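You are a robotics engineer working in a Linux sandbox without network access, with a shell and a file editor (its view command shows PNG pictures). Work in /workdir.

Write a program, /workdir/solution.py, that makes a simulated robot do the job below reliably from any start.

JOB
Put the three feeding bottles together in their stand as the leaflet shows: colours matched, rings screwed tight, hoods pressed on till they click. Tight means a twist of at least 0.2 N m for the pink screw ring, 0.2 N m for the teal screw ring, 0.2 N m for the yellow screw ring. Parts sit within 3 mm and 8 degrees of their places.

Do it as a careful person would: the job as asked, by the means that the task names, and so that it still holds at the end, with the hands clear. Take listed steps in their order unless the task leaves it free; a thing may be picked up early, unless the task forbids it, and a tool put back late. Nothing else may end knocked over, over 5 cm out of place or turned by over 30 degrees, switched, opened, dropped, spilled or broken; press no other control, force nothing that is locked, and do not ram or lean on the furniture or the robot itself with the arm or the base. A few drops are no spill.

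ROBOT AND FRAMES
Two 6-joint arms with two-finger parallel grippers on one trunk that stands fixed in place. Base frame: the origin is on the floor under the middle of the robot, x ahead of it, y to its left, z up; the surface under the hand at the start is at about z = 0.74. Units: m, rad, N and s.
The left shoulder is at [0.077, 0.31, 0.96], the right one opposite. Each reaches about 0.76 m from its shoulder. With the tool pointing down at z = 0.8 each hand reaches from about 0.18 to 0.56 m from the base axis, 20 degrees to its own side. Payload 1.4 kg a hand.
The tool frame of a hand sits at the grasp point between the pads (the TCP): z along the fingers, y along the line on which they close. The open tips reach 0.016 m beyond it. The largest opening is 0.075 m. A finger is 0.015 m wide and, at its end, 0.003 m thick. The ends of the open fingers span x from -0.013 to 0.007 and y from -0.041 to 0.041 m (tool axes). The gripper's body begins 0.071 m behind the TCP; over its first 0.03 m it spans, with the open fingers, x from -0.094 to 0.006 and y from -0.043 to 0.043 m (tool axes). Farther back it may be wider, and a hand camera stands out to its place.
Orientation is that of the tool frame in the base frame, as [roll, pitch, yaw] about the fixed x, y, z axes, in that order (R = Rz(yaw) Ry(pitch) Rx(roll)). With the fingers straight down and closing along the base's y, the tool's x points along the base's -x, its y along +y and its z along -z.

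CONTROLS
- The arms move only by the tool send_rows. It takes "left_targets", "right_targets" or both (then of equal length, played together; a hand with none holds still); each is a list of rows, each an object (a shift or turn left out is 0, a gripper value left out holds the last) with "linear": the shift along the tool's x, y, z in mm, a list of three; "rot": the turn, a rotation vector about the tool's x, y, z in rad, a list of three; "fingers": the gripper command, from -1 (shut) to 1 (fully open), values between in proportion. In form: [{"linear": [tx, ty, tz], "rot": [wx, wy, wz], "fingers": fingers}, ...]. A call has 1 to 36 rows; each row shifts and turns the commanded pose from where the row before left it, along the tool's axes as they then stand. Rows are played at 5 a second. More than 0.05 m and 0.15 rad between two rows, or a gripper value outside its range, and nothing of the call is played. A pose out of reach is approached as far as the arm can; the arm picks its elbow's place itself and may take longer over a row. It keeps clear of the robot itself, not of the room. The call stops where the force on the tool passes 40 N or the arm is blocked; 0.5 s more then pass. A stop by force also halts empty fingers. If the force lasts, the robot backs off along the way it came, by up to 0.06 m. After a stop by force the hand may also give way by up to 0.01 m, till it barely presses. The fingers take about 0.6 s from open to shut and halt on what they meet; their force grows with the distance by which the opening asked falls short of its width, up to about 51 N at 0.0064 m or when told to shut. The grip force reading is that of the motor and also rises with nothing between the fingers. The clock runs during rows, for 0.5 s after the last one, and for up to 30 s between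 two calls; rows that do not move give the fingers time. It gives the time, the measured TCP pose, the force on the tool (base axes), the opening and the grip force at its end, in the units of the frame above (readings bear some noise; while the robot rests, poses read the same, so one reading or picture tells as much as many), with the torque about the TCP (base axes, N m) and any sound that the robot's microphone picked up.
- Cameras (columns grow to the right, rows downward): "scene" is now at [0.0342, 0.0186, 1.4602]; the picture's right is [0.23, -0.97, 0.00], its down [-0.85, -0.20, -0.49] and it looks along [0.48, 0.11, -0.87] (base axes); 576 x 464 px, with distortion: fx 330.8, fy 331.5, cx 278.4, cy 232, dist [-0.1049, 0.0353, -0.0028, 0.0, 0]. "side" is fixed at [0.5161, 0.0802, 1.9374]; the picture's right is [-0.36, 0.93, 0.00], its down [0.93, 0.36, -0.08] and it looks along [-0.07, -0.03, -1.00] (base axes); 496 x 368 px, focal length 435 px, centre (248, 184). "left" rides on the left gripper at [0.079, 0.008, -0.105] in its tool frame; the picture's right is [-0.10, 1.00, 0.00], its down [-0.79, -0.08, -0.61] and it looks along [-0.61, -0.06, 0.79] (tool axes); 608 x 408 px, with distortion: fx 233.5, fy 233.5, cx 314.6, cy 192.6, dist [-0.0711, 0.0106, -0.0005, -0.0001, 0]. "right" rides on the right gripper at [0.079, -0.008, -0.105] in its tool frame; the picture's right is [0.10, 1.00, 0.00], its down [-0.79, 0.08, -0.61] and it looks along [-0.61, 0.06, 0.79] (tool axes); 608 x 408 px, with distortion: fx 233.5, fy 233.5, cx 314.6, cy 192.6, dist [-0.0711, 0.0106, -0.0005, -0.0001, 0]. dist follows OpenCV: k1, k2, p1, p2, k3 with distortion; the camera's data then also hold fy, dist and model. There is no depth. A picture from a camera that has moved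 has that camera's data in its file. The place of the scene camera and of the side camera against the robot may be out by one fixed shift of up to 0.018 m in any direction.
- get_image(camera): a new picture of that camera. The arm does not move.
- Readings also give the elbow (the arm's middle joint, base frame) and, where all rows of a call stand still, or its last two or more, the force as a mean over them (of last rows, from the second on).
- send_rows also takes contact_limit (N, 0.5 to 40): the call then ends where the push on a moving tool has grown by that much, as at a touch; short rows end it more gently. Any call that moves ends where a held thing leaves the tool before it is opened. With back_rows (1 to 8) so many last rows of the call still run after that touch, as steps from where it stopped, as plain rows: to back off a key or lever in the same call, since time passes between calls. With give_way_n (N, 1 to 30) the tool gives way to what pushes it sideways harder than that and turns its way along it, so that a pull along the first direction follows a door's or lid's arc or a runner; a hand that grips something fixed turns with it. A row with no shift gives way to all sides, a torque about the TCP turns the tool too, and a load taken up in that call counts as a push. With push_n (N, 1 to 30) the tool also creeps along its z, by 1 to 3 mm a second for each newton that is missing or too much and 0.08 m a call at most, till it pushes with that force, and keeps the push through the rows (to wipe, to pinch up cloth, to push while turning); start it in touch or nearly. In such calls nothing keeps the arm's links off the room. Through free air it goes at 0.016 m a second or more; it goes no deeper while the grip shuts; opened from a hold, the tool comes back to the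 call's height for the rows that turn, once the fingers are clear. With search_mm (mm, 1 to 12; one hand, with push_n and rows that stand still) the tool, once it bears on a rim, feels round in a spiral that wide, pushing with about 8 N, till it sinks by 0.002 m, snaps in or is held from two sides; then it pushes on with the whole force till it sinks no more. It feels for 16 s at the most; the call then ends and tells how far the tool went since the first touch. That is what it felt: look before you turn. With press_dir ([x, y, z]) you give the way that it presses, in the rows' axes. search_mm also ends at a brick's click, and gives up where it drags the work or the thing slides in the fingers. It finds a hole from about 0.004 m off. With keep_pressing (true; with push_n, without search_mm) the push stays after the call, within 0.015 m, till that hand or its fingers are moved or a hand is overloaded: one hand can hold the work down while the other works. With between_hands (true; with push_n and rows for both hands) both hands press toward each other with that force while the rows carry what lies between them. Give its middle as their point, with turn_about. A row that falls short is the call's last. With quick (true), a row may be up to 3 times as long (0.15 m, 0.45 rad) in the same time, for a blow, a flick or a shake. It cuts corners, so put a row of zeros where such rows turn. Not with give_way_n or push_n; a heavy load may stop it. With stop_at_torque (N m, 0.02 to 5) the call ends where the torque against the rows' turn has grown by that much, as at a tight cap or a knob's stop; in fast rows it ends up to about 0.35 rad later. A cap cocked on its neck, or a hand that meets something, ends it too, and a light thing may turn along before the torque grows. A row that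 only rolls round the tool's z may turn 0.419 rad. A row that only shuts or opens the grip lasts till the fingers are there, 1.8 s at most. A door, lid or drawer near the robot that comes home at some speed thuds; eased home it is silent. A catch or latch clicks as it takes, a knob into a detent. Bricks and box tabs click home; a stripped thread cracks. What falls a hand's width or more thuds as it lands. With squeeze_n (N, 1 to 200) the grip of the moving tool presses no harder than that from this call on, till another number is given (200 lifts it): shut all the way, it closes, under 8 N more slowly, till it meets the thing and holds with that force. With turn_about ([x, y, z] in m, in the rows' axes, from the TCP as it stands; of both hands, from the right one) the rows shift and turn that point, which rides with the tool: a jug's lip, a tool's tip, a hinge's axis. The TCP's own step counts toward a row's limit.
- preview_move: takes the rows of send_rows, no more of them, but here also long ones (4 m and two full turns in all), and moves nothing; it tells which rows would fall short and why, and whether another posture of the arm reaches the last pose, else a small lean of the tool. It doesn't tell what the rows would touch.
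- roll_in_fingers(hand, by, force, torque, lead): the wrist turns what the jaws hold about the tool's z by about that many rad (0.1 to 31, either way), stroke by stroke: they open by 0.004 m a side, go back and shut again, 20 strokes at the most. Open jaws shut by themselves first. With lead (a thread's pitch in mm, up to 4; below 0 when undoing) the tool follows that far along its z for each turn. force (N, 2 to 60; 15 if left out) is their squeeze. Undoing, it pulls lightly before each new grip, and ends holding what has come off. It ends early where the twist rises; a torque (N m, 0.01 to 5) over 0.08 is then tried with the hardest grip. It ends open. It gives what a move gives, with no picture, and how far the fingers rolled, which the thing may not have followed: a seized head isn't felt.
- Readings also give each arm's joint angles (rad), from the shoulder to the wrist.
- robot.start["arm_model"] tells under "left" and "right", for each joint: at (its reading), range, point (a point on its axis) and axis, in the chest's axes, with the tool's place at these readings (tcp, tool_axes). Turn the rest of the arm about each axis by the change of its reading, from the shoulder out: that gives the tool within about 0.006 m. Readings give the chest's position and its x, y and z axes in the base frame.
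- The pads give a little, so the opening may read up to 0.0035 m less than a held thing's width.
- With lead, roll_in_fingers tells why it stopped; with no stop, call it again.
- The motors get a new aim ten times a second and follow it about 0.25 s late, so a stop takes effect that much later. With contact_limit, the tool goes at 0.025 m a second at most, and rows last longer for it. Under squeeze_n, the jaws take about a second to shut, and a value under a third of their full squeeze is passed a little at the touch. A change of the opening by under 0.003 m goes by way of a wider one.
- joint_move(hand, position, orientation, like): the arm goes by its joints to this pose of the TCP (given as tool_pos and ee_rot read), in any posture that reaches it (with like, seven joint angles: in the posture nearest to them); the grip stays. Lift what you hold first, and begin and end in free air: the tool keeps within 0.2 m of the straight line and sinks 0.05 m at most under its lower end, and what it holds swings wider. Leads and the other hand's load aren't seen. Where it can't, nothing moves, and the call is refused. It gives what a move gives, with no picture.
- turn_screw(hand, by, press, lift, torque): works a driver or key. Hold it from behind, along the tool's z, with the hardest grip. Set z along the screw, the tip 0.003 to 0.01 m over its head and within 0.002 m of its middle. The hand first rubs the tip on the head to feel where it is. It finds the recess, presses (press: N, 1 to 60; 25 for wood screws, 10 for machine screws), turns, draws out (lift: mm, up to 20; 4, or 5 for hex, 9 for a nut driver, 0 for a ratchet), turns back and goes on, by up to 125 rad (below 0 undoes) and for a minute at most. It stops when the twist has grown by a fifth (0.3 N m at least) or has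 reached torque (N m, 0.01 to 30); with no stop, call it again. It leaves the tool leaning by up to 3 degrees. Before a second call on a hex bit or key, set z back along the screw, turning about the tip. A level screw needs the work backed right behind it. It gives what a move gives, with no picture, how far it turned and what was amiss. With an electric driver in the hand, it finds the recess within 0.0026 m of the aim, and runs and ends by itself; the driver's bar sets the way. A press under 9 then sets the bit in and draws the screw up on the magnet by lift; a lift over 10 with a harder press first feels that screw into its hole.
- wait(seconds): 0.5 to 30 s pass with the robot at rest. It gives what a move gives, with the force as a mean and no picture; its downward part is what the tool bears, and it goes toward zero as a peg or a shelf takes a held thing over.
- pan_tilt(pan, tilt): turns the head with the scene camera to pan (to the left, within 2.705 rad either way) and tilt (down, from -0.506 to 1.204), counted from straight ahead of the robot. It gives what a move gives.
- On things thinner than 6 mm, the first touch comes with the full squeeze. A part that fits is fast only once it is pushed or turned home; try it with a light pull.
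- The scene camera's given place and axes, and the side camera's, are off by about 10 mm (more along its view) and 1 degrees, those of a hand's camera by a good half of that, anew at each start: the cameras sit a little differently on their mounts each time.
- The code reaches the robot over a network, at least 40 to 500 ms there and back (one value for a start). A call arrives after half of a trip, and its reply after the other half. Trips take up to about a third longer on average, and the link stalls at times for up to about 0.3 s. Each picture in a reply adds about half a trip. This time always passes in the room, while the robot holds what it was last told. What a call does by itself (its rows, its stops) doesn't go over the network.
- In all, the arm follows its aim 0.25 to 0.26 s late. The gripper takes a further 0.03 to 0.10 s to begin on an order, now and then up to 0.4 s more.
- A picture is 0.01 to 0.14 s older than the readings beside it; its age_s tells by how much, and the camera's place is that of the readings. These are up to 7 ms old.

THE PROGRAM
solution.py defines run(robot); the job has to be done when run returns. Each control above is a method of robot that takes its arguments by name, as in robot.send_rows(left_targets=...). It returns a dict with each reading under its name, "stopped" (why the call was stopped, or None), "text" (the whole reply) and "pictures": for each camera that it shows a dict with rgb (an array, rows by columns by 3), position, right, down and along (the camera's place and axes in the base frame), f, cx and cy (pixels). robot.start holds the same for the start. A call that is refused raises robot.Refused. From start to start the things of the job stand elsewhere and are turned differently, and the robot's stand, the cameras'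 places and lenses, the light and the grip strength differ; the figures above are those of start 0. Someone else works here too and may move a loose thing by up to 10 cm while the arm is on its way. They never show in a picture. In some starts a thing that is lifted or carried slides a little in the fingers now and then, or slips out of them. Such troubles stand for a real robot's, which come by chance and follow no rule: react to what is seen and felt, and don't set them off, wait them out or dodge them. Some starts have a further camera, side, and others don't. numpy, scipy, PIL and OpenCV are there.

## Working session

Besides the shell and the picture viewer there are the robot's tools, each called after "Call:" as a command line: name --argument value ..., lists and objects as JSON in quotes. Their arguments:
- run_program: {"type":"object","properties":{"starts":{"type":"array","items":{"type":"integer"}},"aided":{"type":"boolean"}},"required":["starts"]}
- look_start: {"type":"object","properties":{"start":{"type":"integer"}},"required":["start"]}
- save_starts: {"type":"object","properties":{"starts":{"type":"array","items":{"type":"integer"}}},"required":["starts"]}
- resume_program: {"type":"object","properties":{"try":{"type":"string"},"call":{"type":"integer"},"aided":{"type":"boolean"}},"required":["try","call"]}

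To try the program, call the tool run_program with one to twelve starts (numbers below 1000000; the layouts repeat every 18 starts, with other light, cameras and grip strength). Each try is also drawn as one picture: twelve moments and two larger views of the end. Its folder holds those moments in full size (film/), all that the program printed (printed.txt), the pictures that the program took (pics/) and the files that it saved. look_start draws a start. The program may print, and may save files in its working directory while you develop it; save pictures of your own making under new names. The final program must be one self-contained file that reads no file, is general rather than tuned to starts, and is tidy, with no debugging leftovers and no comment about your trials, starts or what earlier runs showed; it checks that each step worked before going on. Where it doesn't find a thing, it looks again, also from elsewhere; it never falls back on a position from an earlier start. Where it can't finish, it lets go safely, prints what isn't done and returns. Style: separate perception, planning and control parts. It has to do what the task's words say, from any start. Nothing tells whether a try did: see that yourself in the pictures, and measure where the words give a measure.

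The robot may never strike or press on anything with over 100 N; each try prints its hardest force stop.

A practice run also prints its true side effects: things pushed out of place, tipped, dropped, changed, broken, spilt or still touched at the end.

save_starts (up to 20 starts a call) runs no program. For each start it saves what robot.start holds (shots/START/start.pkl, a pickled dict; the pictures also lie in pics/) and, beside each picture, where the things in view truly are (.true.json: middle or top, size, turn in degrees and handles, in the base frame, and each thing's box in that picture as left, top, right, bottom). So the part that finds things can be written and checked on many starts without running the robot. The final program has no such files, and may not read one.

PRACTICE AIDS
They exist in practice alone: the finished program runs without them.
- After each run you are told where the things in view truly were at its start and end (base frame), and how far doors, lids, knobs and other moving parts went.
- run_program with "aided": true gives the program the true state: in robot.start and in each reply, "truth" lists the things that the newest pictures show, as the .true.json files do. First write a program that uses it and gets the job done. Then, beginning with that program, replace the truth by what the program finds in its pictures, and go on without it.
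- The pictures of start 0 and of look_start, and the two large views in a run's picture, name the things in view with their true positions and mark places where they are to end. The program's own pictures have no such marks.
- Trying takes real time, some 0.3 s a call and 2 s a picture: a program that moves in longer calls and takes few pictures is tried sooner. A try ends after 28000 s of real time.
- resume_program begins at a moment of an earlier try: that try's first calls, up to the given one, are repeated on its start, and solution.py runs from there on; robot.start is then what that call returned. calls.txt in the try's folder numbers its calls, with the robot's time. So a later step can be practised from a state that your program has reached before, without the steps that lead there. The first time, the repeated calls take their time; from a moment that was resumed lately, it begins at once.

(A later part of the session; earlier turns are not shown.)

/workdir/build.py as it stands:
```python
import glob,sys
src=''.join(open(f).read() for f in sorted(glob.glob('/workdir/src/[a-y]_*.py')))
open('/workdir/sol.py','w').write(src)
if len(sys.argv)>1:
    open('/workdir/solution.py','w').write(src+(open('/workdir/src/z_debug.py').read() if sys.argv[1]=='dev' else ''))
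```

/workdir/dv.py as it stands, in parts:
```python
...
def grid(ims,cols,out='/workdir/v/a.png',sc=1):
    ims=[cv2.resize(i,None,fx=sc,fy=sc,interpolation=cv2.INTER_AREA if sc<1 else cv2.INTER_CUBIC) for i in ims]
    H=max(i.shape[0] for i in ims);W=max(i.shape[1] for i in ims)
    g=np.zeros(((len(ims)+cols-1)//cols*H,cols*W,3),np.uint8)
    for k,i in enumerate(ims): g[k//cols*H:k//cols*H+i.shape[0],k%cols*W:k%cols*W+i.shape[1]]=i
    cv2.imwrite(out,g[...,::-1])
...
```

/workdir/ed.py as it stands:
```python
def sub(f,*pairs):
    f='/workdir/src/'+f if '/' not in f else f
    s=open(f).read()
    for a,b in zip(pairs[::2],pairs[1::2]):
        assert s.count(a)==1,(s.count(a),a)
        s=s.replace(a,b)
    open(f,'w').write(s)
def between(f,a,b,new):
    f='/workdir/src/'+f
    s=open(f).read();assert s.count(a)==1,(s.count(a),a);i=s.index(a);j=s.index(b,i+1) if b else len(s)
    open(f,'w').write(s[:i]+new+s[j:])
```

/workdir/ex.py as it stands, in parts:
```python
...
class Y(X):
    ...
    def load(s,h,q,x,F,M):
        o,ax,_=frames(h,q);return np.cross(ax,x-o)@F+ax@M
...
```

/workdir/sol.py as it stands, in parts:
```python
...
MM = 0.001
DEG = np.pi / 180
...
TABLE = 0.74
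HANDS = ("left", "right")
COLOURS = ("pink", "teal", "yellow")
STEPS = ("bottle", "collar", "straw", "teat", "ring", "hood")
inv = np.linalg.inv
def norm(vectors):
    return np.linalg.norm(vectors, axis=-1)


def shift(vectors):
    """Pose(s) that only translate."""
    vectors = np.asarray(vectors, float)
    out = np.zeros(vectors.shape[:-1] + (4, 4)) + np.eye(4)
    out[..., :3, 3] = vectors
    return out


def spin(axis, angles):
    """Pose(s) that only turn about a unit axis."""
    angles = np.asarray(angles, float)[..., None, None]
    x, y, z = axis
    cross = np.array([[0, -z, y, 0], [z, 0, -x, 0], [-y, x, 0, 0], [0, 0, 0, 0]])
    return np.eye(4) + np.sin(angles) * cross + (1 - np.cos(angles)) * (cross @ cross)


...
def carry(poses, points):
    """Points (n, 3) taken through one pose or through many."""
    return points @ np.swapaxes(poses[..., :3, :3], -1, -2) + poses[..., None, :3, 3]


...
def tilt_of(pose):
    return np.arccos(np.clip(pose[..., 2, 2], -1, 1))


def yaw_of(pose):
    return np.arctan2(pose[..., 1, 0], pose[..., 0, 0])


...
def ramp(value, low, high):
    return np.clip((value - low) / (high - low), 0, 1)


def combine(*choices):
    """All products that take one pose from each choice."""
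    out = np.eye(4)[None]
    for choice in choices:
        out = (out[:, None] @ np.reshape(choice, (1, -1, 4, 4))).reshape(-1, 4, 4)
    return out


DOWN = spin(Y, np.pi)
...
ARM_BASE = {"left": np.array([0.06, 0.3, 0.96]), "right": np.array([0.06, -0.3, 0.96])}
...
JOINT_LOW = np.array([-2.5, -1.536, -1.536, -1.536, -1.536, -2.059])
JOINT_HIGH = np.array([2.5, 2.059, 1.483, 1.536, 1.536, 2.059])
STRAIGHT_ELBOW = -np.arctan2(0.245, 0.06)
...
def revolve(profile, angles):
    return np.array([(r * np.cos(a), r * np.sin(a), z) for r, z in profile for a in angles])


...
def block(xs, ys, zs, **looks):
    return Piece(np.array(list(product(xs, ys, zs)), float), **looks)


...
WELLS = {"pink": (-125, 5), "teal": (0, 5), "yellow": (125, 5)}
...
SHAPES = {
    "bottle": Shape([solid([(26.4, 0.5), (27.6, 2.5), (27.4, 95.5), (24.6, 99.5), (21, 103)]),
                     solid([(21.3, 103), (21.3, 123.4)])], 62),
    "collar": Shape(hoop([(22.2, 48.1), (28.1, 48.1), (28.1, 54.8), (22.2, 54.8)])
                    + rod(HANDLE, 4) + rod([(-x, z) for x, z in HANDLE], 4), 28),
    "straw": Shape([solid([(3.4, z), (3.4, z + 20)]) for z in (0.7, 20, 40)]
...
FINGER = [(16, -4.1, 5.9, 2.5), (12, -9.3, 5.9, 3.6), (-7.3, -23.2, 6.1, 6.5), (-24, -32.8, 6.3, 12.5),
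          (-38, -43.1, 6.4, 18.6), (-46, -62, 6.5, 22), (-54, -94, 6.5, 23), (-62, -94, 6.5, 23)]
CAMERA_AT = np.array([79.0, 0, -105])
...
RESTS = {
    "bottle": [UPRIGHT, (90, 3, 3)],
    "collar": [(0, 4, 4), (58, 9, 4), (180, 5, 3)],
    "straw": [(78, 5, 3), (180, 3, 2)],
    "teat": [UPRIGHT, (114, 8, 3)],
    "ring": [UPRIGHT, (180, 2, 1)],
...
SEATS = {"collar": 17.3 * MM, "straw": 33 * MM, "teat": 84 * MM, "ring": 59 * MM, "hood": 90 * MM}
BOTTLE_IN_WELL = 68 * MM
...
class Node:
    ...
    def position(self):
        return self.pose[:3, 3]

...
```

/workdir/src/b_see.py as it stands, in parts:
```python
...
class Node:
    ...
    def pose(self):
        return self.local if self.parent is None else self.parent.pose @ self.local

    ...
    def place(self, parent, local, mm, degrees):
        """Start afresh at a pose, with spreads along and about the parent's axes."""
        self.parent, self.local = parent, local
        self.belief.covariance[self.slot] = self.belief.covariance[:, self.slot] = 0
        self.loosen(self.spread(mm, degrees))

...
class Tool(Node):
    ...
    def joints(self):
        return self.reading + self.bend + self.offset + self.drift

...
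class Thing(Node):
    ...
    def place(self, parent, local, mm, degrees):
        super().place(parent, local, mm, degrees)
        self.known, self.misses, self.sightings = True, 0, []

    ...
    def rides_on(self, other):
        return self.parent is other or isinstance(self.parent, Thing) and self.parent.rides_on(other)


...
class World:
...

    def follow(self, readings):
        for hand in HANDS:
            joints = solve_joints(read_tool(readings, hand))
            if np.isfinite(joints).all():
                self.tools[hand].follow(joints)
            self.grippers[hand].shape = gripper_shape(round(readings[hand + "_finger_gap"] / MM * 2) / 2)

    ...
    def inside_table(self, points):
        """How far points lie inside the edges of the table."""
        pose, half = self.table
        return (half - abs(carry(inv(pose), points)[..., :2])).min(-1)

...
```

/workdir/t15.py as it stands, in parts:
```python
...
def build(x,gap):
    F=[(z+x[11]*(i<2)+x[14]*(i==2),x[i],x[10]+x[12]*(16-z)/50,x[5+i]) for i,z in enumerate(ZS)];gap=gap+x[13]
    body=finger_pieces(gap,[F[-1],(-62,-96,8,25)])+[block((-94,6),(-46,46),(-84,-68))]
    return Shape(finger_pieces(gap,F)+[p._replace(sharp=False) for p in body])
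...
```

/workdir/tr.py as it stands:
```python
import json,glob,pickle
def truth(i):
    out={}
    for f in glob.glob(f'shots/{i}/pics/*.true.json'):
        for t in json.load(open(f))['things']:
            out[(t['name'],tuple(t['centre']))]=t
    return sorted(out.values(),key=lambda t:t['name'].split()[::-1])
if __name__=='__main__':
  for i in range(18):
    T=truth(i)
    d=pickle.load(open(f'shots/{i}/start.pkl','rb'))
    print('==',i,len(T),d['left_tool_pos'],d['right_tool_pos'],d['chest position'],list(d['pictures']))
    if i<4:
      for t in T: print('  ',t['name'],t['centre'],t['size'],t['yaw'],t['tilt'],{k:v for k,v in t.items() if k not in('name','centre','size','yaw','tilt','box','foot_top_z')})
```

```bash
cd /workdir && for r in 028 021; do cat runs/$r*/solution.py | tail -n +3; cut -c1-150 runs/$r*/log.txt | grep -v want | tail -16; done
```

```text
def run(robot):
    s=Y(robot,14,('027',299));h='right'
    try:
        x=np.array([.4592,.1245,.860]);tl=35;b=np.array([.4592,.1245,.746])
        def P(y,phi=0,dz=0):
            R=tool(y,tl);W=rx(np.radians(phi));return b+W@(x-.012*R[:,2]+(.001+dz)*Z-b)+.00046*abs(phi)*Z,W@R
        y=25
        for N,F,dy,T in((11,2.5,40,0),(11,0,-30,0),(11,0,30,0),(11,1.5,-36,.32),(3,0,30,0),(11,2.5,-36,.32),(3,0,30,0),(11,-2.5,-36,.4),(3,0,30,0),(11,-3.5,-36,0)):
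            log('==',N,F,dy,T);phi=6.5*np.sign(F);w=np.array([0,-F,-N])
            if dy>0: dy=65-y
            s.press(h,[(*P(y,phi*u),3*u,0) for u in np.linspace(0,1,6)]+[(*P(y,phi),w*u,0) for u in np.linspace(.4,1,4)],x)
            o=s.press(h,[(*P(y+dy*u,phi),w,0) for u in np.linspace(0,1,7)],x,**(dict(stop_at_torque=T) if T else {}));s.st()
            R=rx(-np.radians(phi))@s.tp(h)[1];y=np.degrees(np.arctan2(-R[0,1],R[1,1]))
            s.press(h,([] if o['stopped'] else [(*P(y,phi),w*u,0) for u in np.linspace(1,.2,4)])+[(*P(y,phi*u),2,0) for u in np.linspace(1,0,6)],x)
        s.grip(h,1);s.st()
    finally: s.save()
322 r t553 [449.4 136.1 866.9] e [-18 -93 -14 -54 -61 -40] F [-0.2, -5.0, 10.9] T [-0.09, -0.11, 0.13] gap 0.0559 56.9
       ring [461 135 869] y89 t6 | bottle [460 130 810] y-103 t6 | collar [460 130 827] y-40 t6 | stand [456 125 754] y-90 t0 |
323 r t556 [452.9 119.9 868.3] e [  5   5 -25  -9 -20   1] F [1.6, 2.6, 3.9] T [-0.12, -0.06, 0.0] gap 0.0559 56.9
== 3 0 30 0
324 r t558 [451.6 120.7 867.5] e [  3 -21  -8 -38 -13   4] F [1.7, 1.5, 5.8] T [-0.13, 0.01, 0.0] gap 0.0559 57.0
325 r t561 [456.2 116.5 866.9] e [  5 -34   4 -47 -15  12] F [-2.9, -2.9, 1.9] T [0.02, -0.12, -0.06] gap 0.0559 57.0
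       ring [460 124 867] y124 t0 | bottle [459 124 808] y-68 t0 | collar [460 123 825] y-5 t0 | stand [456 125 754] y-90 t0 |
326 r t564 [456.1 117.  868.1] e [  0 -11 -10 -21  -2  -4] F [0.2, 0.7, 3.2] T [-0.01, -0.08, 0.0] gap 0.0559 56.7
== 11 -3.5 -36 0
327 r t566 [454.5 132.6 868.2] e [-22 -76 -29 -36 -40 -17] F [2.4, -1.9, 12.3] T [-0.15, -0.02, 0.01] gap 0.0559 57.6
328 r t568 [449.5 136.5 867.1] e [-24 -92 -14 -32 -74 -46] F [-1.0, -5.3, 10.5] T [-0.11, -0.12, 0.15] gap 0.0559 57.0
       ring [461 136 869] y89 t6 | bottle [460 130 810] y-104 t6 | collar [460 130 827] y-40 t6 | stand [456 125 754] y-90 t0 |
329 r t571 [452.4 120.1 868.6] e [  5  -2 -11 -21 -16   2] F [2.6, 2.8, 3.2] T [-0.1, -0.01, 0.0] gap 0.0559 56.9
   ! {'right hand out of reach, approached as far as the arm can': "row 1 (row 1: the arm can't take that pose from this posture; short by 0.0 m and 0
330 r t573 [452.9 119.9 869.1] e [  5  -3 -11 -22 -18   1] F [0.2, 0.5, -0.1] T [-0.03, 0.01, -0.01] gap 0.0748 0.1
       ring [460 124 867] y89 t0 | bottle [460 124 808] y-103 t0 | collar [459 123 825] y-40 t0 | stand [456 125 754] y-90 t0 |
def run(robot):
    s=Y(robot,14,('017',232));h='left'
    try:
        x=np.array([.4595,.1255,.860]);tl=10
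        def P(y,dz=0):
            R=tool(y,tl);return x-.014*R[:,2]+(.002+dz)*Z,R
        for L in(((15,0,0),(22,0,0),(28,0,0),(32,0,0)),((28,0,.15),(28,0,.2),(28,0,.25),(28,0,.3)),((28,3,0),(28,5,0),(28,7,0),(28,8,0))):
            s.mv(h,*P(36),3);s.grip(h,-1,squeeze_n=200);s.st();y=36
            for N,F,T in L:
                w=np.array([0,-F,-N]);log('==',N,F,T)
                s.press(h,[(*P(y),p,0) for p in np.linspace(0,w,6)],x)
                o=s.press(h,[(*P(y-d),w,0) for d in range(0,31,6)],x,**(dict(stop_at_torque=T) if T else {}));s.st()
                R=s.tp(h)[1];y=np.degrees(np.arctan2(-R[0,1],R[1,1]))
                s.press(h,[(*P(y),p,0) for p in np.linspace(0 if o['stopped'] else w,0,5)],x)
            s.grip(h,1);s.path(h,[P(a,.002) for a in np.arange(y,37,6)])
    finally: s.save()
279 l t443 [450.7 121.  860.4] e [  19 -125  -74   17   68   10] F [0.6, 4.3, 28.2] T [0.25, -0.03, 0.05] gap 0.055 56.1
280 l t445 [451.1 122.1 860.1] e [  22 -125  -74   22  102  -21] F [1.0, 3.2, 27.3] T [0.32, 0.06, 0.25] gap 0.055 56.4
       ring [459 124 867] y141 t0 | bottle [459 124 808] y-54 t0 | collar [459 123 825] y10 t0 | stand [455 125 754] y-90 t0 |
281 l t447 [455.7 126.  869.1] e [-1 14  4 -5 -2 -8] F [0.9, -0.3, 2.7] T [0.03, -0.04, 0.03] gap 0.055 56.7
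== 28 7 0
282 l t449 [451.6 121.2 861.7] e [  27 -129  -68   35  123   22] F [2.0, 4.4, 29.7] T [0.56, 0.01, 0.07] gap 0.055 56.3
283 l t451 [452.7 122.  861.5] e [  35 -129  -65   23  147  -24] F [1.0, 5.4, 29.2] T [0.37, -0.21, 0.26] gap 0.055 56.6
       ring [459 124 867] y113 t0 | bottle [459 124 808] y-81 t0 | collar [458 123 825] y-18 t0 | stand [455 125 754] y-90 t0 |
284 l t453 [456.4 125.6 868.6] e [ -2  12   9 -13  -7 -10] F [-0.9, 0.4, 1.4] T [-0.03, -0.02, 0.04] gap 0.055 56.0
== 28 8 0
285 l t455 [452.4 121.6 860.5] e [  34 -126  -65   45  152   15] F [0.5, 7.6, 28.3] T [0.35, -0.19, 0.04] gap 0.055 55.9
286 l t457 [454.6 122.1 859.8] e [  41 -124  -63   33  173  -31] F [-1.5, 7.2, 27.3] T [0.22, -0.21, 0.32] gap 0.055 56.6
       ring [460 124 867] y85 t0 | bottle [460 124 808] y-109 t0 | collar [459 124 825] y-46 t0 | stand [455 125 754] y-90 t0 |
287 l t459 [458.2 125.8 868.4] e [ -2  13   8 -16  -8  -9] F [-0.1, 0.2, 4.5] T [-0.18, 0.01, 0.03] gap 0.055 55.9
288 l t460 [456.6 126.4 868.2] e [-2 15  5 -6 -8 -8] F [-1.0, 0.7, 0.0] T [-0.03, -0.04, 0.02] gap 0.075 0.1
289 l t465 [456.5 124.4 872.1] e [ -4  18  13  -7 -12   9] F [-2.0, -0.1, -0.3] T [-0.04, 0.0, -0.01] gap 0.075 0.0
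```

```bash
cd /workdir && cat > src/c_plan.py <<'EOF'
# ======================================================================================
# Planning: collisions
# ======================================================================================

def lattice(xs, ys, zs, step):
    return np.array(list(product(*(np.linspace(a, b, 1 + int(np.ceil((b - a) / step))) for a, b in (xs, ys, zs)))))


def finger_section(z):
    """Back, front and thickness of a finger at a depth along the tool's z, all in millimetres."""
    depths, *columns = np.array(FINGER[::-1]).T
    return [np.interp(z, depths, column) for column in columns]


def hand_cloud():
    """Points on the shut gripper, and the way each one goes as it opens."""
    finger = np.concatenate([lattice((back, front), (0, thickness), (z, z), 16)
                             for z in (16, 12, 6, 0, -7, -15, -24, -31, -38, -46, -54)
                             for back, front, thickness in [finger_section(z)]])
    body = np.concatenate([lattice((-94, 6), (-46, 46), (-70, -70), 20), lattice((20, 60), (-10, 10), (-104, -104), 20),
                           lattice((-9, 15), (-18, 18), (-30, 8), 19) + CAMERA_AT, lattice((0, 0), (0, 0), (12, 12), 1),
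                           revolve([(33, z) for z in (-90, -112, -135)], np.arange(8) * np.pi / 4) - 44 * X])
    sides = np.repeat([0.5, -0.5, 0], [len(finger), len(finger), len(body)])
    return np.r_[finger, finger * (1, -1, 1), body] * MM, sides[:, None] * Y


HAND_CLOUD, HAND_OPENING = hand_cloud()
WRIST_CLOUD = lattice((-35, 110), (-42, 42), (-38, 100), 45) * MM
FOREARM_CLOUD = lattice((60, 210), (-38, 38), (20, 20), 38) * MM
ROOMY = 26 * MM


class Terrain:
    """A height map of all that stands still, widened step by step to give rough distances."""

    CELL = 2 * MM
    CORNER = np.array([-0.05, -0.75])
    SIZE = np.array([600, 925])
    WIDENINGS = (1, 1, 2, 3, 5)
    DISTANCES = np.float32([-1, 1 * MM, 3 * MM, 6 * MM, 11 * MM, 19 * MM])
    TRUNK = block((-50, 165), (-500, 500), (0, 850)).points * MM

    def __init__(self, world, leave_out=()):
        table, half = world.table
        solids = [carry(table, block((-1, 1), (side * half[1], side * 1.5), (0, 2)).points) for side in (-1, 1)]
        for thing in world.things:
            if thing.known and thing not in leave_out and not isinstance(thing.parent, Tool):
                solids += np.split(carry(thing.pose, thing.shape.points), thing.shape.starts[1:-1])
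        levels = [np.full(self.SIZE, TABLE, np.float32)]
        for points in sorted(solids + [self.TRUNK], key=lambda points: points[:, 2].max()):
            cells = ((points[:, :2] - self.CORNER) / self.CELL * 16).astype(np.int32)[:, ::-1]
            cv2.fillConvexPoly(levels[0], cv2.convexHull(cells), max(points[:, 2].max(), TABLE), shift=4)
        for cells in self.WIDENINGS:
            disc = np.hypot(*np.ogrid[-cells:cells + 1, -cells:cells + 1]) < cells + 0.3
            levels.append(cv2.dilate(levels[-1], disc.view(np.uint8)))
        self.levels = np.stack(levels, -1)

    def heights(self, points):
        cells = np.clip((points[..., :2] - self.CORNER) / self.CELL + 0.5, 0, self.SIZE - 1).astype(np.int32)
        return self.levels[cells[..., 0], cells[..., 1]]

    def clearance(self, points, upward=1.0):
        """The least distance of each cloud of points from the terrain; headroom counts upward times."""
        headroom = (points[..., 2:].astype(np.float32) - self.heights(points)).min(-2)
        return np.minimum(np.maximum(upward * headroom, self.DISTANCES).min(-1), ROOMY)


# ======================================================================================
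# Planning: ways to hold each part
# ======================================================================================

@dataclass(frozen=True)
class Site:
    """A place on a part at which the fingers may close, in millimetres and degrees."""
    height: float
    width: float
    opening: float
    tip: float
    squeeze: float
    seat_tilt: float
    cost: float = 0.0
    aside: float = 0.0
    turn: float = 0.0
    floored: bool = True

    def grasp(self, tilt):
        """The tool's pose on the part. Its tips pass the site by tip; if floored, they go no lower when tilted."""
        corners = np.array([(x + 2, z - 16 + self.tip) for z, *xs, _ in FINGER[:3] for x in xs])
        lift = self.floored * max((corners @ (np.sin(tilt), np.cos(tilt))).max() - self.tip, 0)
        return (shift(np.array([self.aside, 0, self.height + lift]) * MM) @ spin(Z, self.turn * DEG)
                @ spin(Y, -tilt) @ DOWN @ shift(np.array([2, 0, self.tip - 16]) * MM))

    def fouls(self, points):
        """Whether points of the part, given from the tool, meet the gripper anywhere but at the pads."""
        x, y, z = points.T / MM
        back, front, thickness = finger_section(z)
        beside = (abs(y) > self.width / 2 + 2) & (abs(y) < self.opening / 2 + thickness + 2)
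        return (((beside | (z < -48)) & (z < 17.5) & (x > back - 1.5) & (x < front + 1.5)).any()
                or norm(points / MM - CAMERA_AT).min() < 22)


SITES = {
    "bottle": [Site(26, 55, 75, tip=16, squeeze=20, seat_tilt=100, floored=False),
               Site(52, 42.6, 66, tip=8, squeeze=20, seat_tilt=100, cost=2)],
    "collar": [Site(23.5, 56, 75, tip=8, squeeze=40, seat_tilt=66, cost=abs(turn) / 30, turn=turn, floored=False)
               for turn in range(-45, 46, 15)]
    + [Site(-7, 8, 24, tip=8, squeeze=40, seat_tilt=66, cost=5, aside=50, turn=turn, floored=False) for turn in (-90, 90)],
    "straw": [Site(30, 41.4, 62, tip=10, squeeze=15, seat_tilt=100, floored=False),
              Site(10, 6.8, 28, tip=7, squeeze=15, seat_tilt=-1, cost=2, floored=False)],
    "teat": [Site(-8.5, 35.6, 58, tip=6.5, squeeze=12, seat_tilt=66),
             Site(12.5, 12.4, 36, tip=6, squeeze=10, seat_tilt=66, cost=3)],
    "ring": [Site(-0.5, 56.6, 75, tip=6.5, squeeze=30, seat_tilt=48)],
    "hood": [Site(-8, 54, 75, tip=10, squeeze=30, seat_tilt=42),
             Site(6, 52.6, 72, tip=8, squeeze=20, seat_tilt=-1, cost=2)],
}


def symmetries(kind):
    """The turns that leave a part looking the same."""
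    return spin(Z, np.linspace(0, 2 * np.pi, 2 if kind == "collar" else 48, endpoint=False))


Holds = namedtuple("Holds", "sites poses costs seatable")


@lru_cache(None)
def holds(kind):
    """All holds on a kind of part; poses[hold, turn] runs over the part's symmetries."""
    mix = np.random.default_rng(0)
    body = np.concatenate([mix.dirichlet(np.full(len(piece.points), 1 / len(piece.points)), 400) @ piece.points
                           for piece in SHAPES[kind].pieces])
    found = [(site, site.grasp(tilt * DEG), site.cost + (tilt / 60) ** 2, abs(tilt) <= site.seat_tilt)
             for site in SITES[kind] for tilt in range(-96, 121, 6)]
    sites, poses, costs, seatable = zip(*[hold for hold in found if not hold[0].fouls(carry(inv(hold[1]), body))])
    return Holds(sites, symmetries(kind) @ np.array(poses)[:, None], np.array(costs), np.array(seatable))


# ======================================================================================
# Planning: grasps, relays, views and paths
# ======================================================================================

class Trouble(Exception):
    """A step did not work out; the job looks again and tries anew."""


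Hop = namedtuple("Hop", "cost hand site grasp relay")


def backed_off(tools, back=0.02, up=0.02):
    return shift(up * Z) @ tools @ shift(-back * Z)


def posture_cost(joints):
    """Grows toward the ends of the joints, a straight elbow and a locked wrist; infinite past them."""
    spare = np.minimum(joints - JOINT_LOW, JOINT_HIGH - joints).min(-1)
    bend, side = joints[..., 2] - STRAIGHT_ELBOW, abs(joints[..., 4])
    cost = (2 * ramp(spare, 0.3, 0.05) ** 2 + 4 * ramp(bend, 0.6, 0.15) ** 2 + 3 * ramp(side, 0.3, 1.4) ** 2
            + 0.15 * joints[..., 5] ** 2 + 3 * ramp(joints[..., 1], -0.3, -0.9))
    return np.where((spare > 0.05) & (bend > 0.15) & (side < 1.4) & (abs(joints[..., 0]) < 1.45), cost, np.inf)


class Planner:
    RELAY_COST = 4.0

    def __init__(self, world):
        self.world = world
        self.random = np.random.default_rng(1)

    def clearance(self, terrain, hand, joints, gap, upward=1.0, load=None):
        """How far the arm, with its load, stays from everything else at each of several postures."""
        frames = self.world.tools[hand].frames(joints)
        gripper = carry(frames[:, 6], HAND_CLOUD + np.reshape(gap, (-1, 1, 1)) * HAND_OPENING)
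        clouds = [gripper, carry(frames[:, 3], WRIST_CLOUD), carry(frames[:, 2], FOREARM_CLOUD)]
        if load is not None:
            clouds.append(carry(frames[:, 6] @ load.local, load.shape.points[:: 1 + len(load.shape.points) // 120]))
        other = self.world.tools[HANDS[hand == "left"]]
        own, others = frames[:, 2:, None, :3, 3], other.frames(other.joints)[:, :3, 3]
        from_self = np.minimum(norm(own - others).min((1, 2)) - 0.15, frames[:, 3:, 0, 3].min(1) - 0.11)
        return np.minimum(terrain.clearance(np.concatenate(clouds, 1), upward), from_self)

    def costs(self, terrain, hand, tools, gaps):
        """What it costs to bring the open fingers to each tool pose and away again."""
        solve, out = self.world.tools[hand].solve, np.full(tools.shape[:-2], np.inf)
        chosen = (abs(tools[..., 2, 1]) < 0.6) & (tools[..., 2, 2] < 0.2)
        out[chosen] = posture_cost(solve(tools[chosen])) + 9 * tools[chosen][:, 2, 1] ** 2
        chosen = np.isfinite(out)
        out[chosen] += 0.3 * posture_cost(solve(backed_off(tools[chosen], up=0.04)))
        chosen = np.flatnonzero(np.isfinite(out))
        for batch in np.array_split(chosen, 1 + len(chosen) // 1000) if len(chosen) else ():
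            room = self.clearance(terrain, hand, solve(tools.reshape(-1, 4, 4)[batch]),
                                  np.broadcast_to(gaps, out.shape).flat[batch], upward=3.0)
            out.flat[batch] += np.where(room > 2 * MM, 1.5 * (ROOMY / np.maximum(room, MM) - 1), np.inf)
        return out

    def relay_poses(self, terrain, part):
        """Poses in which a part could be set down on free table, to be taken up anew."""
        spots = lattice((0.26, 0.62), (-0.3, 0.6), (TABLE, TABLE), 0.015)
        radii = np.arange(0.01, 0.1, 0.01)
        around = spots[:, None] + revolve([(radius, 0) for radius in radii], np.arange(24) * np.pi / 12)
        free = (terrain.heights(around)[..., 2] < TABLE + MM) & (self.world.inside_table(around) > 0)
        room = np.r_[0, radii][np.cumprod(free.reshape(len(spots), len(radii), -1).all(2), 1).sum(1)]
        merit = room - 0.15 * np.maximum(*(norm(spots - base) for base in ARM_BASE.values()))
        merit[room < part.shape.radius + 4 * MM] = -np.inf
        chosen = []
        while len(chosen) < 5 and np.isfinite(merit.max()):
            chosen.append(spots[np.argmax(merit)])
            merit[norm(spots - chosen[-1]) < 0.09] = -np.inf
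        rest = spin(X, RESTS[part.kind][0][0] * DEG)
        yaws = np.arange(0, 360 if part.kind in ("straw", "collar") else 1, 36) * DEG
        return combine(shift(np.reshape(chosen, (-1, 3)) - carry(rest, part.shape.points)[:, 2].min() * Z), spin(Z, yaws), rest)

    def first_hop(self, part, seat, tried=()):
        """The first pick of the cheapest way to the seat: straight there, or by way of the table. None if there is none."""
        terrain, options = Terrain(self.world, [part]), holds(part.kind)
        gaps = np.array([[site.opening * MM] for site in options.sites])
        picks, seats = {}, {}
        for hand in HANDS:
            picks[hand] = self.costs(terrain, hand, part.pose @ options.poses, gaps) + options.costs[:, None]
            for tool in tried:
                picks[hand] += 4 * ramp(np.linalg.norm(part.pose @ options.poses - tool, axis=(2, 3)), 0.7, 0.2)
        on_bottle = Terrain(self.world, [part] + self.world.parts_at(seat))
        for hand in HANDS:
            seats[hand] = np.where(options.seatable, self.costs(on_bottle, hand, seat @ options.poses, gaps).min(1), np.inf)

        def best(hand, onward, relay):
            total = picks[hand] + onward[:, None]
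            index = np.unravel_index(np.argmin(total), total.shape)
            return Hop(total[index], hand, options.sites[index[0]], options.poses[index], relay)

        hops = [best(hand, seats[hand], None) for hand in HANDS]
        if min(hop.cost for hop in hops) > self.RELAY_COST + 2 + min(pick.min() for pick in picks.values()):
            relays = self.relay_poses(terrain, part)
            reach = {hand: self.costs(terrain, hand, relays[:, None, None] @ options.poses[:, ::1 if part.kind == "collar" else 3],
                                      gaps).min(2) for hand in HANDS}
            fee = self.RELAY_COST * (3 if part.kind == "collar" else 1)
            left = dict(seats)
            for _ in range(2):
                rest = fee + np.min([(reach[hand] + options.costs + left[hand]).min(1) for hand in HANDS], 0)
                left = {hand: np.minimum(seats[hand], (reach[hand] + rest[:, None]).min(0, initial=np.inf)) for hand in HANDS}
            hops += [best(hand, reach[hand][i] + rest[i], relay) for hand in HANDS for i, relay in enumerate(relays)]
        return min(hops, key=lambda hop: hop.cost)


EOF
python3 - <<'EOF'
from ed import *
sub('b_see.py','''    def follow(self, readings):
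        for hand in HANDS:''','''    def parts_at(self, pose):
        """The parts that have been put into the well below a pose."""
        return [part for part in self.parts if part.rides_on(self.stand) and norm((part.position - pose[:3, 3])[:2]) < 0.03]

    def follow(self, readings):
        for hand in HANDS:''')
EOF
cat > t23.py <<'EOF'
import build,sol as S,time,sys,pickle
from dv import *
from sol import *
PARK={'left':np.array([.5,-.6,.1,.9,0,0]),'right':np.array([0,-.6,.1,.9,0,0])}
for s in map(int,sys.argv[1:]):
    W=pickle.load(open(f'v/W{s}.pkl','rb'));P=Planner(W);t0=time.time();out=[]
    for h in HANDS: W.tools[h].follow(PARK[h])
    B={p.colour:p for p in W.parts if p.kind=='bottle'}
    for i,p in enumerate(W.parts):
        c=COLOURS[i%3]
        if i%3==0: out.append('|'+p.kind[:2])
        if not p.known: continue
        par,loc=(W.stand,shift(np.r_[np.array(WELLS[c])*MM,BOTTLE_IN_WELL])) if p.kind=='bottle' else (B[c],shift(SEATS[p.kind]*Z))
        r=''
        for k in range(4):
            h=P.first_hop(p,par.pose@loc);T=p.pose@h.grasp
            r+=('%.0f:'%h.cost if k==0 else '')+'%s%d%s'%(h.hand[0].upper(),180-tilt_of(T)/DEG,'*' if h.site.cost>=2 else '')
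            if h.relay is None or h.cost==np.inf: break
            p.local=h.relay
        p.place(par,loc,1,1);out.append(r)
    print(s,'%.0fs'%(time.time()-t0),*out)
EOF
cat > par.sh <<'EOF'
export OPENBLAS_NUM_THREADS=1; python3 build.py; (python3 $1 0 1 2 3 4 5 6 7 8 > v/1.txt 2>&1 & sleep 1; python3 $1 9 10 11 12 13 14 15 16 17 >v/2.txt 2>&1; wait); cat v/1.txt v/2.txt | cut -c1-300
EOF
bash par.sh t23.py
```

```text
0 5s |bo 0:L6 0:L24 0:L18 |co inf:L24 0:L8 inf:L23 |st 7:R34L24 inf:L91 11:R15L24 |te 2:L42 2:L30 1:L24 |ri 4:L6 5:L12 4:L24 |ho 7:R48L0 5:R36L11 1:L36
1 5s |bo 0:L6 0:L24 0:L17 |co inf:L80 1:L11 0:L23 |st 14:L17 5:R7 2:R39 |te 1:L12 4:R48* 6:R53* |ri 5:L41 3:L12 3:L18 |ho 2:L41 2:R42 6:R42
2 5s |bo 0:L0 0:L12 0:L5 |co inf:L67 0:L2 inf:L23 |st 3:R9 15:L38 2:R40 |te 2:L30 2:L30 2:R36 |ri 14:R11L6 5:L35 4:R24 |ho 0:L6 1:L42 1:R42
3 4s |bo 0:L0 0:L6 0:L0 |co inf:L81 0:L9 inf:L23 |st 6:L1 2:L28 inf:L90 |te 1:L0 2:L6 2:R42 |ri 4:L29 7:R48 5:L12 |ho 5:R29L6 1:R42 1:R42
4 3s |bo 0:L6 0:L18 0:L0 |co 2:L33 inf:L73 inf:L80 |st 6:R47 1:L21 inf:L88 |te 1:R18 2:L41 2:L24 |ri 4:R17 5:L12 5:L18 |ho 1:L24 6:R42 0:L24
5 3s |bo 0:L12 0:L12 0:L6 |co 1:L12 2:L29 0:L18 |st 4:R9 4:R3 4:L30 |te 8:R0L11 2:L18 3:R30 |ri 5:L23 5:L29 3:L12 |ho 6:L12 0:L6 1:R41
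6 3s |bo 0:L0 0:L30 0:L12 |co 1:L11 2:L15 1:L28 |st 13:R13L19 11:L4 4:R7 |te 3:R48 2:R30 1:R11 |ri 6:R47 3:L6 4:R18 |ho 1:L6 1:R36 0:L18
7 4s |bo 0:L24 0:L24 0:L36 |co inf:L69 2:L30 15:L59L42 |st 9:R11 17:R29L17 2:L11 |te 1:L29 4:L48* 2:R35 |ri 14:R0L24 5:L30 4:R42 |ho 11:R54*L30 6:R29L30 2:R42
8 3s |bo 0:L12 0:L17 0:L29 |co 5:L45 inf:L24 inf:L23 |st 8:R39L24 inf:L90 inf:L91 |te 2:L30 3:R47 2:R36 |ri 16:R12L18 3:L24 5:R36 |ho 5:R12L18 6:R48L24 inf:L95
9 4s |bo 1:L72 1:L30 0:L30 |co 6:L60 1:L21 inf:L23 |st 3:R0 inf:L90 inf:L91 |te 1:L17 3:R48 2:R36 |ri 3:L18 5:L42 5:R36 |ho 5:R0L18 6:R36L24 inf:L95
10 4s |bo 0:L0 0:L6 0:L6 |co 3:L22 2:L0 inf:L23 |st inf:L91 9:L5 6:R17 |te 2:L29 2:R35 2:R47 |ri 6:L29 3:L6 5:L17 |ho 7:R54*L0 1:R36 1:L11
11 4s |bo 0:L18 0:L6 0:L0 |co 3:L23 2:L4 3:L42 |st 3:L7 inf:L91 3:R8 |te 2:R30 1:L12 8:R24L6 |ri 7:L47 3:L12 14:R5L6 |ho 1:L30 2:R42 1:L30
12 3s |bo 0:L6 0:L6 0:L12 |co inf:L70 inf:L81 inf:L23 |st 4:R7 3:R12 4:R40 |te 4:L30* 2:R41 2:R42 |ri 5:L36 3:L12 4:R24 |ho 2:L36 6:R42 1:R36
13 3s |bo 0:L6 1:L48 0:L24 |co inf:L23 1:L20 inf:L23 |st inf:L91 22:R36L30 inf:L91 |te 6:R60* 2:L35 1:R30 |ri 16:R12L11 3:L18 4:R42 |ho 5:R36L11 inf:L95 0:R30
14 3s |bo 1:L30 0:L5 0:L11 |co inf:L23 0:L6 1:L18 |st 1:L46 3:R28 10:R17 |te 2:L35 2:R35 2:R41 |ri 6:R48 3:L11 4:R17 |ho 5:R30L6 1:R36 6:L11
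15 3s |bo 0:L0 0:L6 0:L12 |co 3:L36 0:L9 2:L18 |st 6:L4 inf:L91 5:R7 |te 2:L29 2:L30 12:R59* |ri 14:R6L6 3:L6 4:R24 |ho 3:L42 1:L30 1:R42
16 3s |bo 0:L12 0:L18 0:R24 |co 3:L45 inf:L23 inf:L23 |st inf:L90 inf:L91 |te 2:L30 2:R36 16:R54* |ri 14:R5L18 3:L23 4:R18 |ho 5:R17L18 1:R36 1:R35
17 4s |bo 0:L24 0:L30 0:L18 |co inf:L81 1:L11 3:L27 |st inf:L91 inf:L92 3:R7 |te 8:L60* 1:L11 2:R41 |ri 14:R6L11 4:L23 5:R23 |ho 6:R41L11 1:R42 0:R30
```

```bash
cd /workdir && cat > t24.py <<'EOF'
import build,sol as S,time,sys,pickle
from dv import *
from sol import *
from collections import Counter
PARK={'left':np.array([.5,-.6,.1,.9,0,0]),'right':np.array([0,-.6,.1,.9,0,0])}
if sys.argv[1]=='0':
  for k in STEPS: H=holds(k);print(k,[(lambda a:(len(a),int(min(a,default=0)),int(max(a,default=0))))([180-tilt_of(p[0])/DEG for s,p in zip(H.sites,H.poses) if s==t]) for t in SITES[k]])
for s in map(int,sys.argv[1:]):
    W=pickle.load(open(f'v/W{s}.pkl','rb'));P=Planner(W)
    for h in HANDS: W.tools[h].follow(PARK[h])
    B={p.colour:p for p in W.parts if p.kind=='bottle'}
    for i,p in enumerate(W.parts):
        c=COLOURS[i%3]
        if not p.known: continue
        par,loc=(W.stand,shift(np.r_[np.array(WELLS[c])*MM,BOTTLE_IN_WELL])) if p.kind=='bottle' else (B[c],shift(SEATS[p.kind]*Z))
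        if P.first_hop(p,par.pose@loc).cost==np.inf:
            H=holds(p.kind);T=Terrain(W,[p]);hand=min(HANDS,key=lambda h:norm(p.position-ARM_BASE[h]));t=p.pose@H.poses;g=np.array([[s.opening*MM] for s in H.sites])+0*t[...,0,0];q=W.tools[hand].solve(t)
            ok=np.isfinite(posture_cost(q))&(abs(t[...,2,1])<.6)&(t[...,2,2]<.2);cl=P.clearance(T,hand,q[ok],g[ok],3) if ok.any() else np.array([np.nan])
            print(s,p,p.position.round(3),'r%.3f'%norm((p.position-ARM_BASE[hand])[:2]),'y%d t%d'%(yaw_of(p.pose)/DEG,tilt_of(p.pose)/DEG),'ik',ok.sum(),'mintilt %d'%(180-tilt_of(t[ok]).max(initial=0)/DEG),'clear %.0f'%(cl.max()*1000),(cl>.002).sum())
        p.place(par,loc,1,1)
EOF
bash par.sh t24.py
```

```text
bottle [(37, 0, 120), (37, 0, 120)]
collar [(15, 0, 59), (36, 0, 114), (33, 0, 96), (32, 0, 96), (33, 0, 96), (36, 0, 114), (15, 0, 59), (1, 48, 48), (2, 48, 54)]
straw [(37, 0, 120), (0, 0, 0)]
teat [(37, 0, 120), (37, 0, 120)]
ring [(37, 0, 120)]
hood [(37, 0, 120), (37, 0, 120)]
0 pink collar [0.588 0.565 0.774] r0.591 y88 t0 ik 46 mintilt 23 clear -21 0
0 yellow collar [0.496 0.568 0.774] r0.511 y88 t0 ik 135 mintilt 0 clear -21 0
0 blue straw [ 0.623 -0.09   0.756] r0.601 y84 t80 ik 17 mintilt 30 clear -10 0
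1 pink collar [0.582 0.602 0.758] r0.603 y178 t63 ik 0 mintilt 180 clear nan 0
2 pink collar [0.556 0.583 0.76 ] r0.571 y150 t49 ik 0 mintilt 180 clear nan 0
2 yellow collar [0.429 0.562 0.775] r0.453 y90 t0 ik 165 mintilt 0 clear -18 0
3 pink collar [0.56  0.583 0.757] r0.575 y11 t62 ik 13 mintilt 15 clear -7 0
3 yellow collar [0.377 0.606 0.775] r0.440 y89 t1 ik 156 mintilt 1 clear -19 0
3 blue straw [ 0.211 -0.286  0.754] r0.152 y-47 t76 ik 163 mintilt 1 clear -229 0
4 teal collar [0.283 0.574 0.755] r0.353 y92 t54 ik 8 mintilt 36 clear -174 0
4 yellow collar [0.428 0.628 0.756] r0.493 y154 t62 ik 0 mintilt 180 clear nan 0
4 blue straw [ 0.622 -0.083  0.755] r0.602 y0 t81 ik 90 mintilt 16 clear -33 0
7 pink collar [0.495 0.588 0.762] r0.521 y128 t50 ik 0 mintilt 180 clear nan 0
8 teal collar [0.797 0.439 0.768] r0.750 y156 t0 ik 9 mintilt 72 clear -46 0
8 yellow collar [0.539 0.506 0.775] r0.521 y89 t0 ik 130 mintilt 0 clear -18 0
8 blue straw [ 0.685 -0.213  0.757] r0.631 y74 t80 ik 6 mintilt 40 clear 3 1
8 blue straw [ 0.724 -0.319  0.755] r0.665 y25 t78 ik 9 mintilt 41 clear -26 0
8 yellow hood [0.658 0.061 0.766] r0.644 y1 t0 ik 307 mintilt 36 clear -33 0
9 yellow collar [0.531 0.509 0.774] r0.515 y90 t0 ik 142 mintilt 0 clear -19 0
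9 blue straw [ 0.611 -0.116  0.762] r0.581 y-9 t80 ik 174 mintilt 8 clear -97 0
9 blue straw [ 0.746 -0.202  0.753] r0.693 y155 t79 ik 0 mintilt 180 clear nan 0
9 yellow hood [ 0.783 -0.3    0.766] r0.723 y0 t0 ik 102 mintilt 60 clear -46 0
10 yellow collar [0.385 0.609 0.774] r0.449 y89 t0 ik 155 mintilt 0 clear -20 0
10 blue straw [ 0.532 -0.131  0.758] r0.501 y-24 t79 ik 177 mintilt 1 clear -102 0
11 blue straw [ 0.554 -0.145  0.755] r0.517 y-98 t72 ik 151 mintilt 0 clear -87 0
12 pink collar [0.547 0.448 0.76 ] r0.509 y-1 t50 ik 23 mintilt 4 clear -9 0
12 teal collar [0.291 0.618 0.756] r0.393 y147 t63 ik 0 mintilt 180 clear nan 0
12 yellow collar [0.438 0.552 0.775] r0.454 y89 t0 ik 165 mintilt 0 clear -17 0
13 pink collar [0.576 0.513 0.775] r0.558 y89 t0 ik 63 mintilt 11 clear -18 0
13 yellow collar [0.483 0.513 0.775] r0.474 y90 t0 ik 170 mintilt 0 clear -18 0
13 blue straw [ 0.573 -0.19   0.758] r0.525 y-17 t79 ik 273 mintilt 1 clear -97 0
13 blue straw [0.603 0.13  0.754] r0.569 y-41 t77 ik 208 mintilt 7 clear -69 0
13 teal hood [ 0.737 -0.232  0.766] r0.680 y1 t0 ik 216 mintilt 48 clear -23 0
14 pink collar [0.518 0.503 0.775] r0.501 y89 t0 ik 150 mintilt 0 clear -18 0
15 blue straw [ 0.754 -0.109  0.755] r0.720 y-96 t76 ik 96 mintilt 49 clear -112 0
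16 teal collar [0.431 0.474 0.774] r0.410 y90 t0 ik 186 mintilt 0 clear -20 0
16 yellow collar [0.524 0.474 0.774] r0.496 y89 t0 ik 158 mintilt 0 clear -19 0
16 blue straw [ 0.714 -0.392  0.754] r0.660 y119 t76 ik 7 mintilt 45 clear -27 0
16 blue straw [0.634 0.04  0.752] r0.631 y82 t75 ik 10 mintilt 41 clear -287 0
17 pink collar [0.654 0.576 0.756] r0.655 y153 t63 ik 0 mintilt 180 clear nan 0
17 blue straw [ 0.552 -0.091  0.758] r0.534 y2 t77 ik 260 mintilt 0 clear -89 0
17 blue straw [ 0.672 -0.205  0.754] r0.620 y157 t80 ik 15 mintilt 28 clear -6 0
```

```bash
cd /workdir && python3 - <<'EOF'
from ed import *
sub('c_plan.py',", lattice((0, 0), (0, 0), (12, 12), 1),",",",
'''              Site(10, 6.8, 28, tip=7, squeeze=15, seat_tilt=-1, cost=2, floored=False)],''',
'''              Site(6, 6.8, 28, tip=6, squeeze=15, seat_tilt=-1, cost=2, floored=False),
              Site(-5, 6.8, 28, tip=6, squeeze=15, seat_tilt=-1, cost=3, floored=False)],''',
'Site(-7, 8, 24, tip=8,','Site(-7, 10, 24, tip=7,','aside=50,','aside=49.5,')
sub('/workdir/t24.py',"(cl>.002).sum())\n","""(cl>.002).sum())
            A=Terrain(W).levels[...,0];u=(p.position[:2]-T.CORNER)/T.CELL;A=cv2.getRectSubPix(A,(110,130),(u[1],u[0]-25))[::-1,::-1];A=cv2.applyColorMap(cv2.resize((np.sqrt(np.clip((A-.74)/.13,0,1))*255).astype(np.uint8),None,fx=2,fy=2,interpolation=0),cv2.COLORMAP_TURBO);cv2.putText(A,'%d r%.2f'%(s,norm((p.position-ARM_BASE[hand])[:2])),(3,14),0,.5,(255,255,255));cv2.circle(A,(110,80),3,(255,255,255));d=(ARM_BASE[hand]-p.position);cv2.line(A,(110,80),(int(110-d[1]*999),int(80-d[0]*999)),(255,255,255));cv2.imwrite(f'v/h_{s:02d}_{i}.png',A)
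""")
EOF
rm -f v/h_*; bash par.sh t24.py | head -4; python3 -c "
from dv import *
grid([cv2.imread(f)[...,::-1] for f in sorted(glob.glob('v/h_*'))],7)"
```

```text
bottle [(37, 0, 120), (37, 0, 120)]
collar [(15, 0, 59), (36, 0, 114), (33, 0, 96), (32, 0, 96), (33, 0, 96), (36, 0, 114), (15, 0, 59), (17, 48, 120), (17, 48, 114)]
straw [(37, 0, 120), (11, 66, 120), (17, 48, 120)]
teat [(37, 0, 120), (37, 0, 120)]
```

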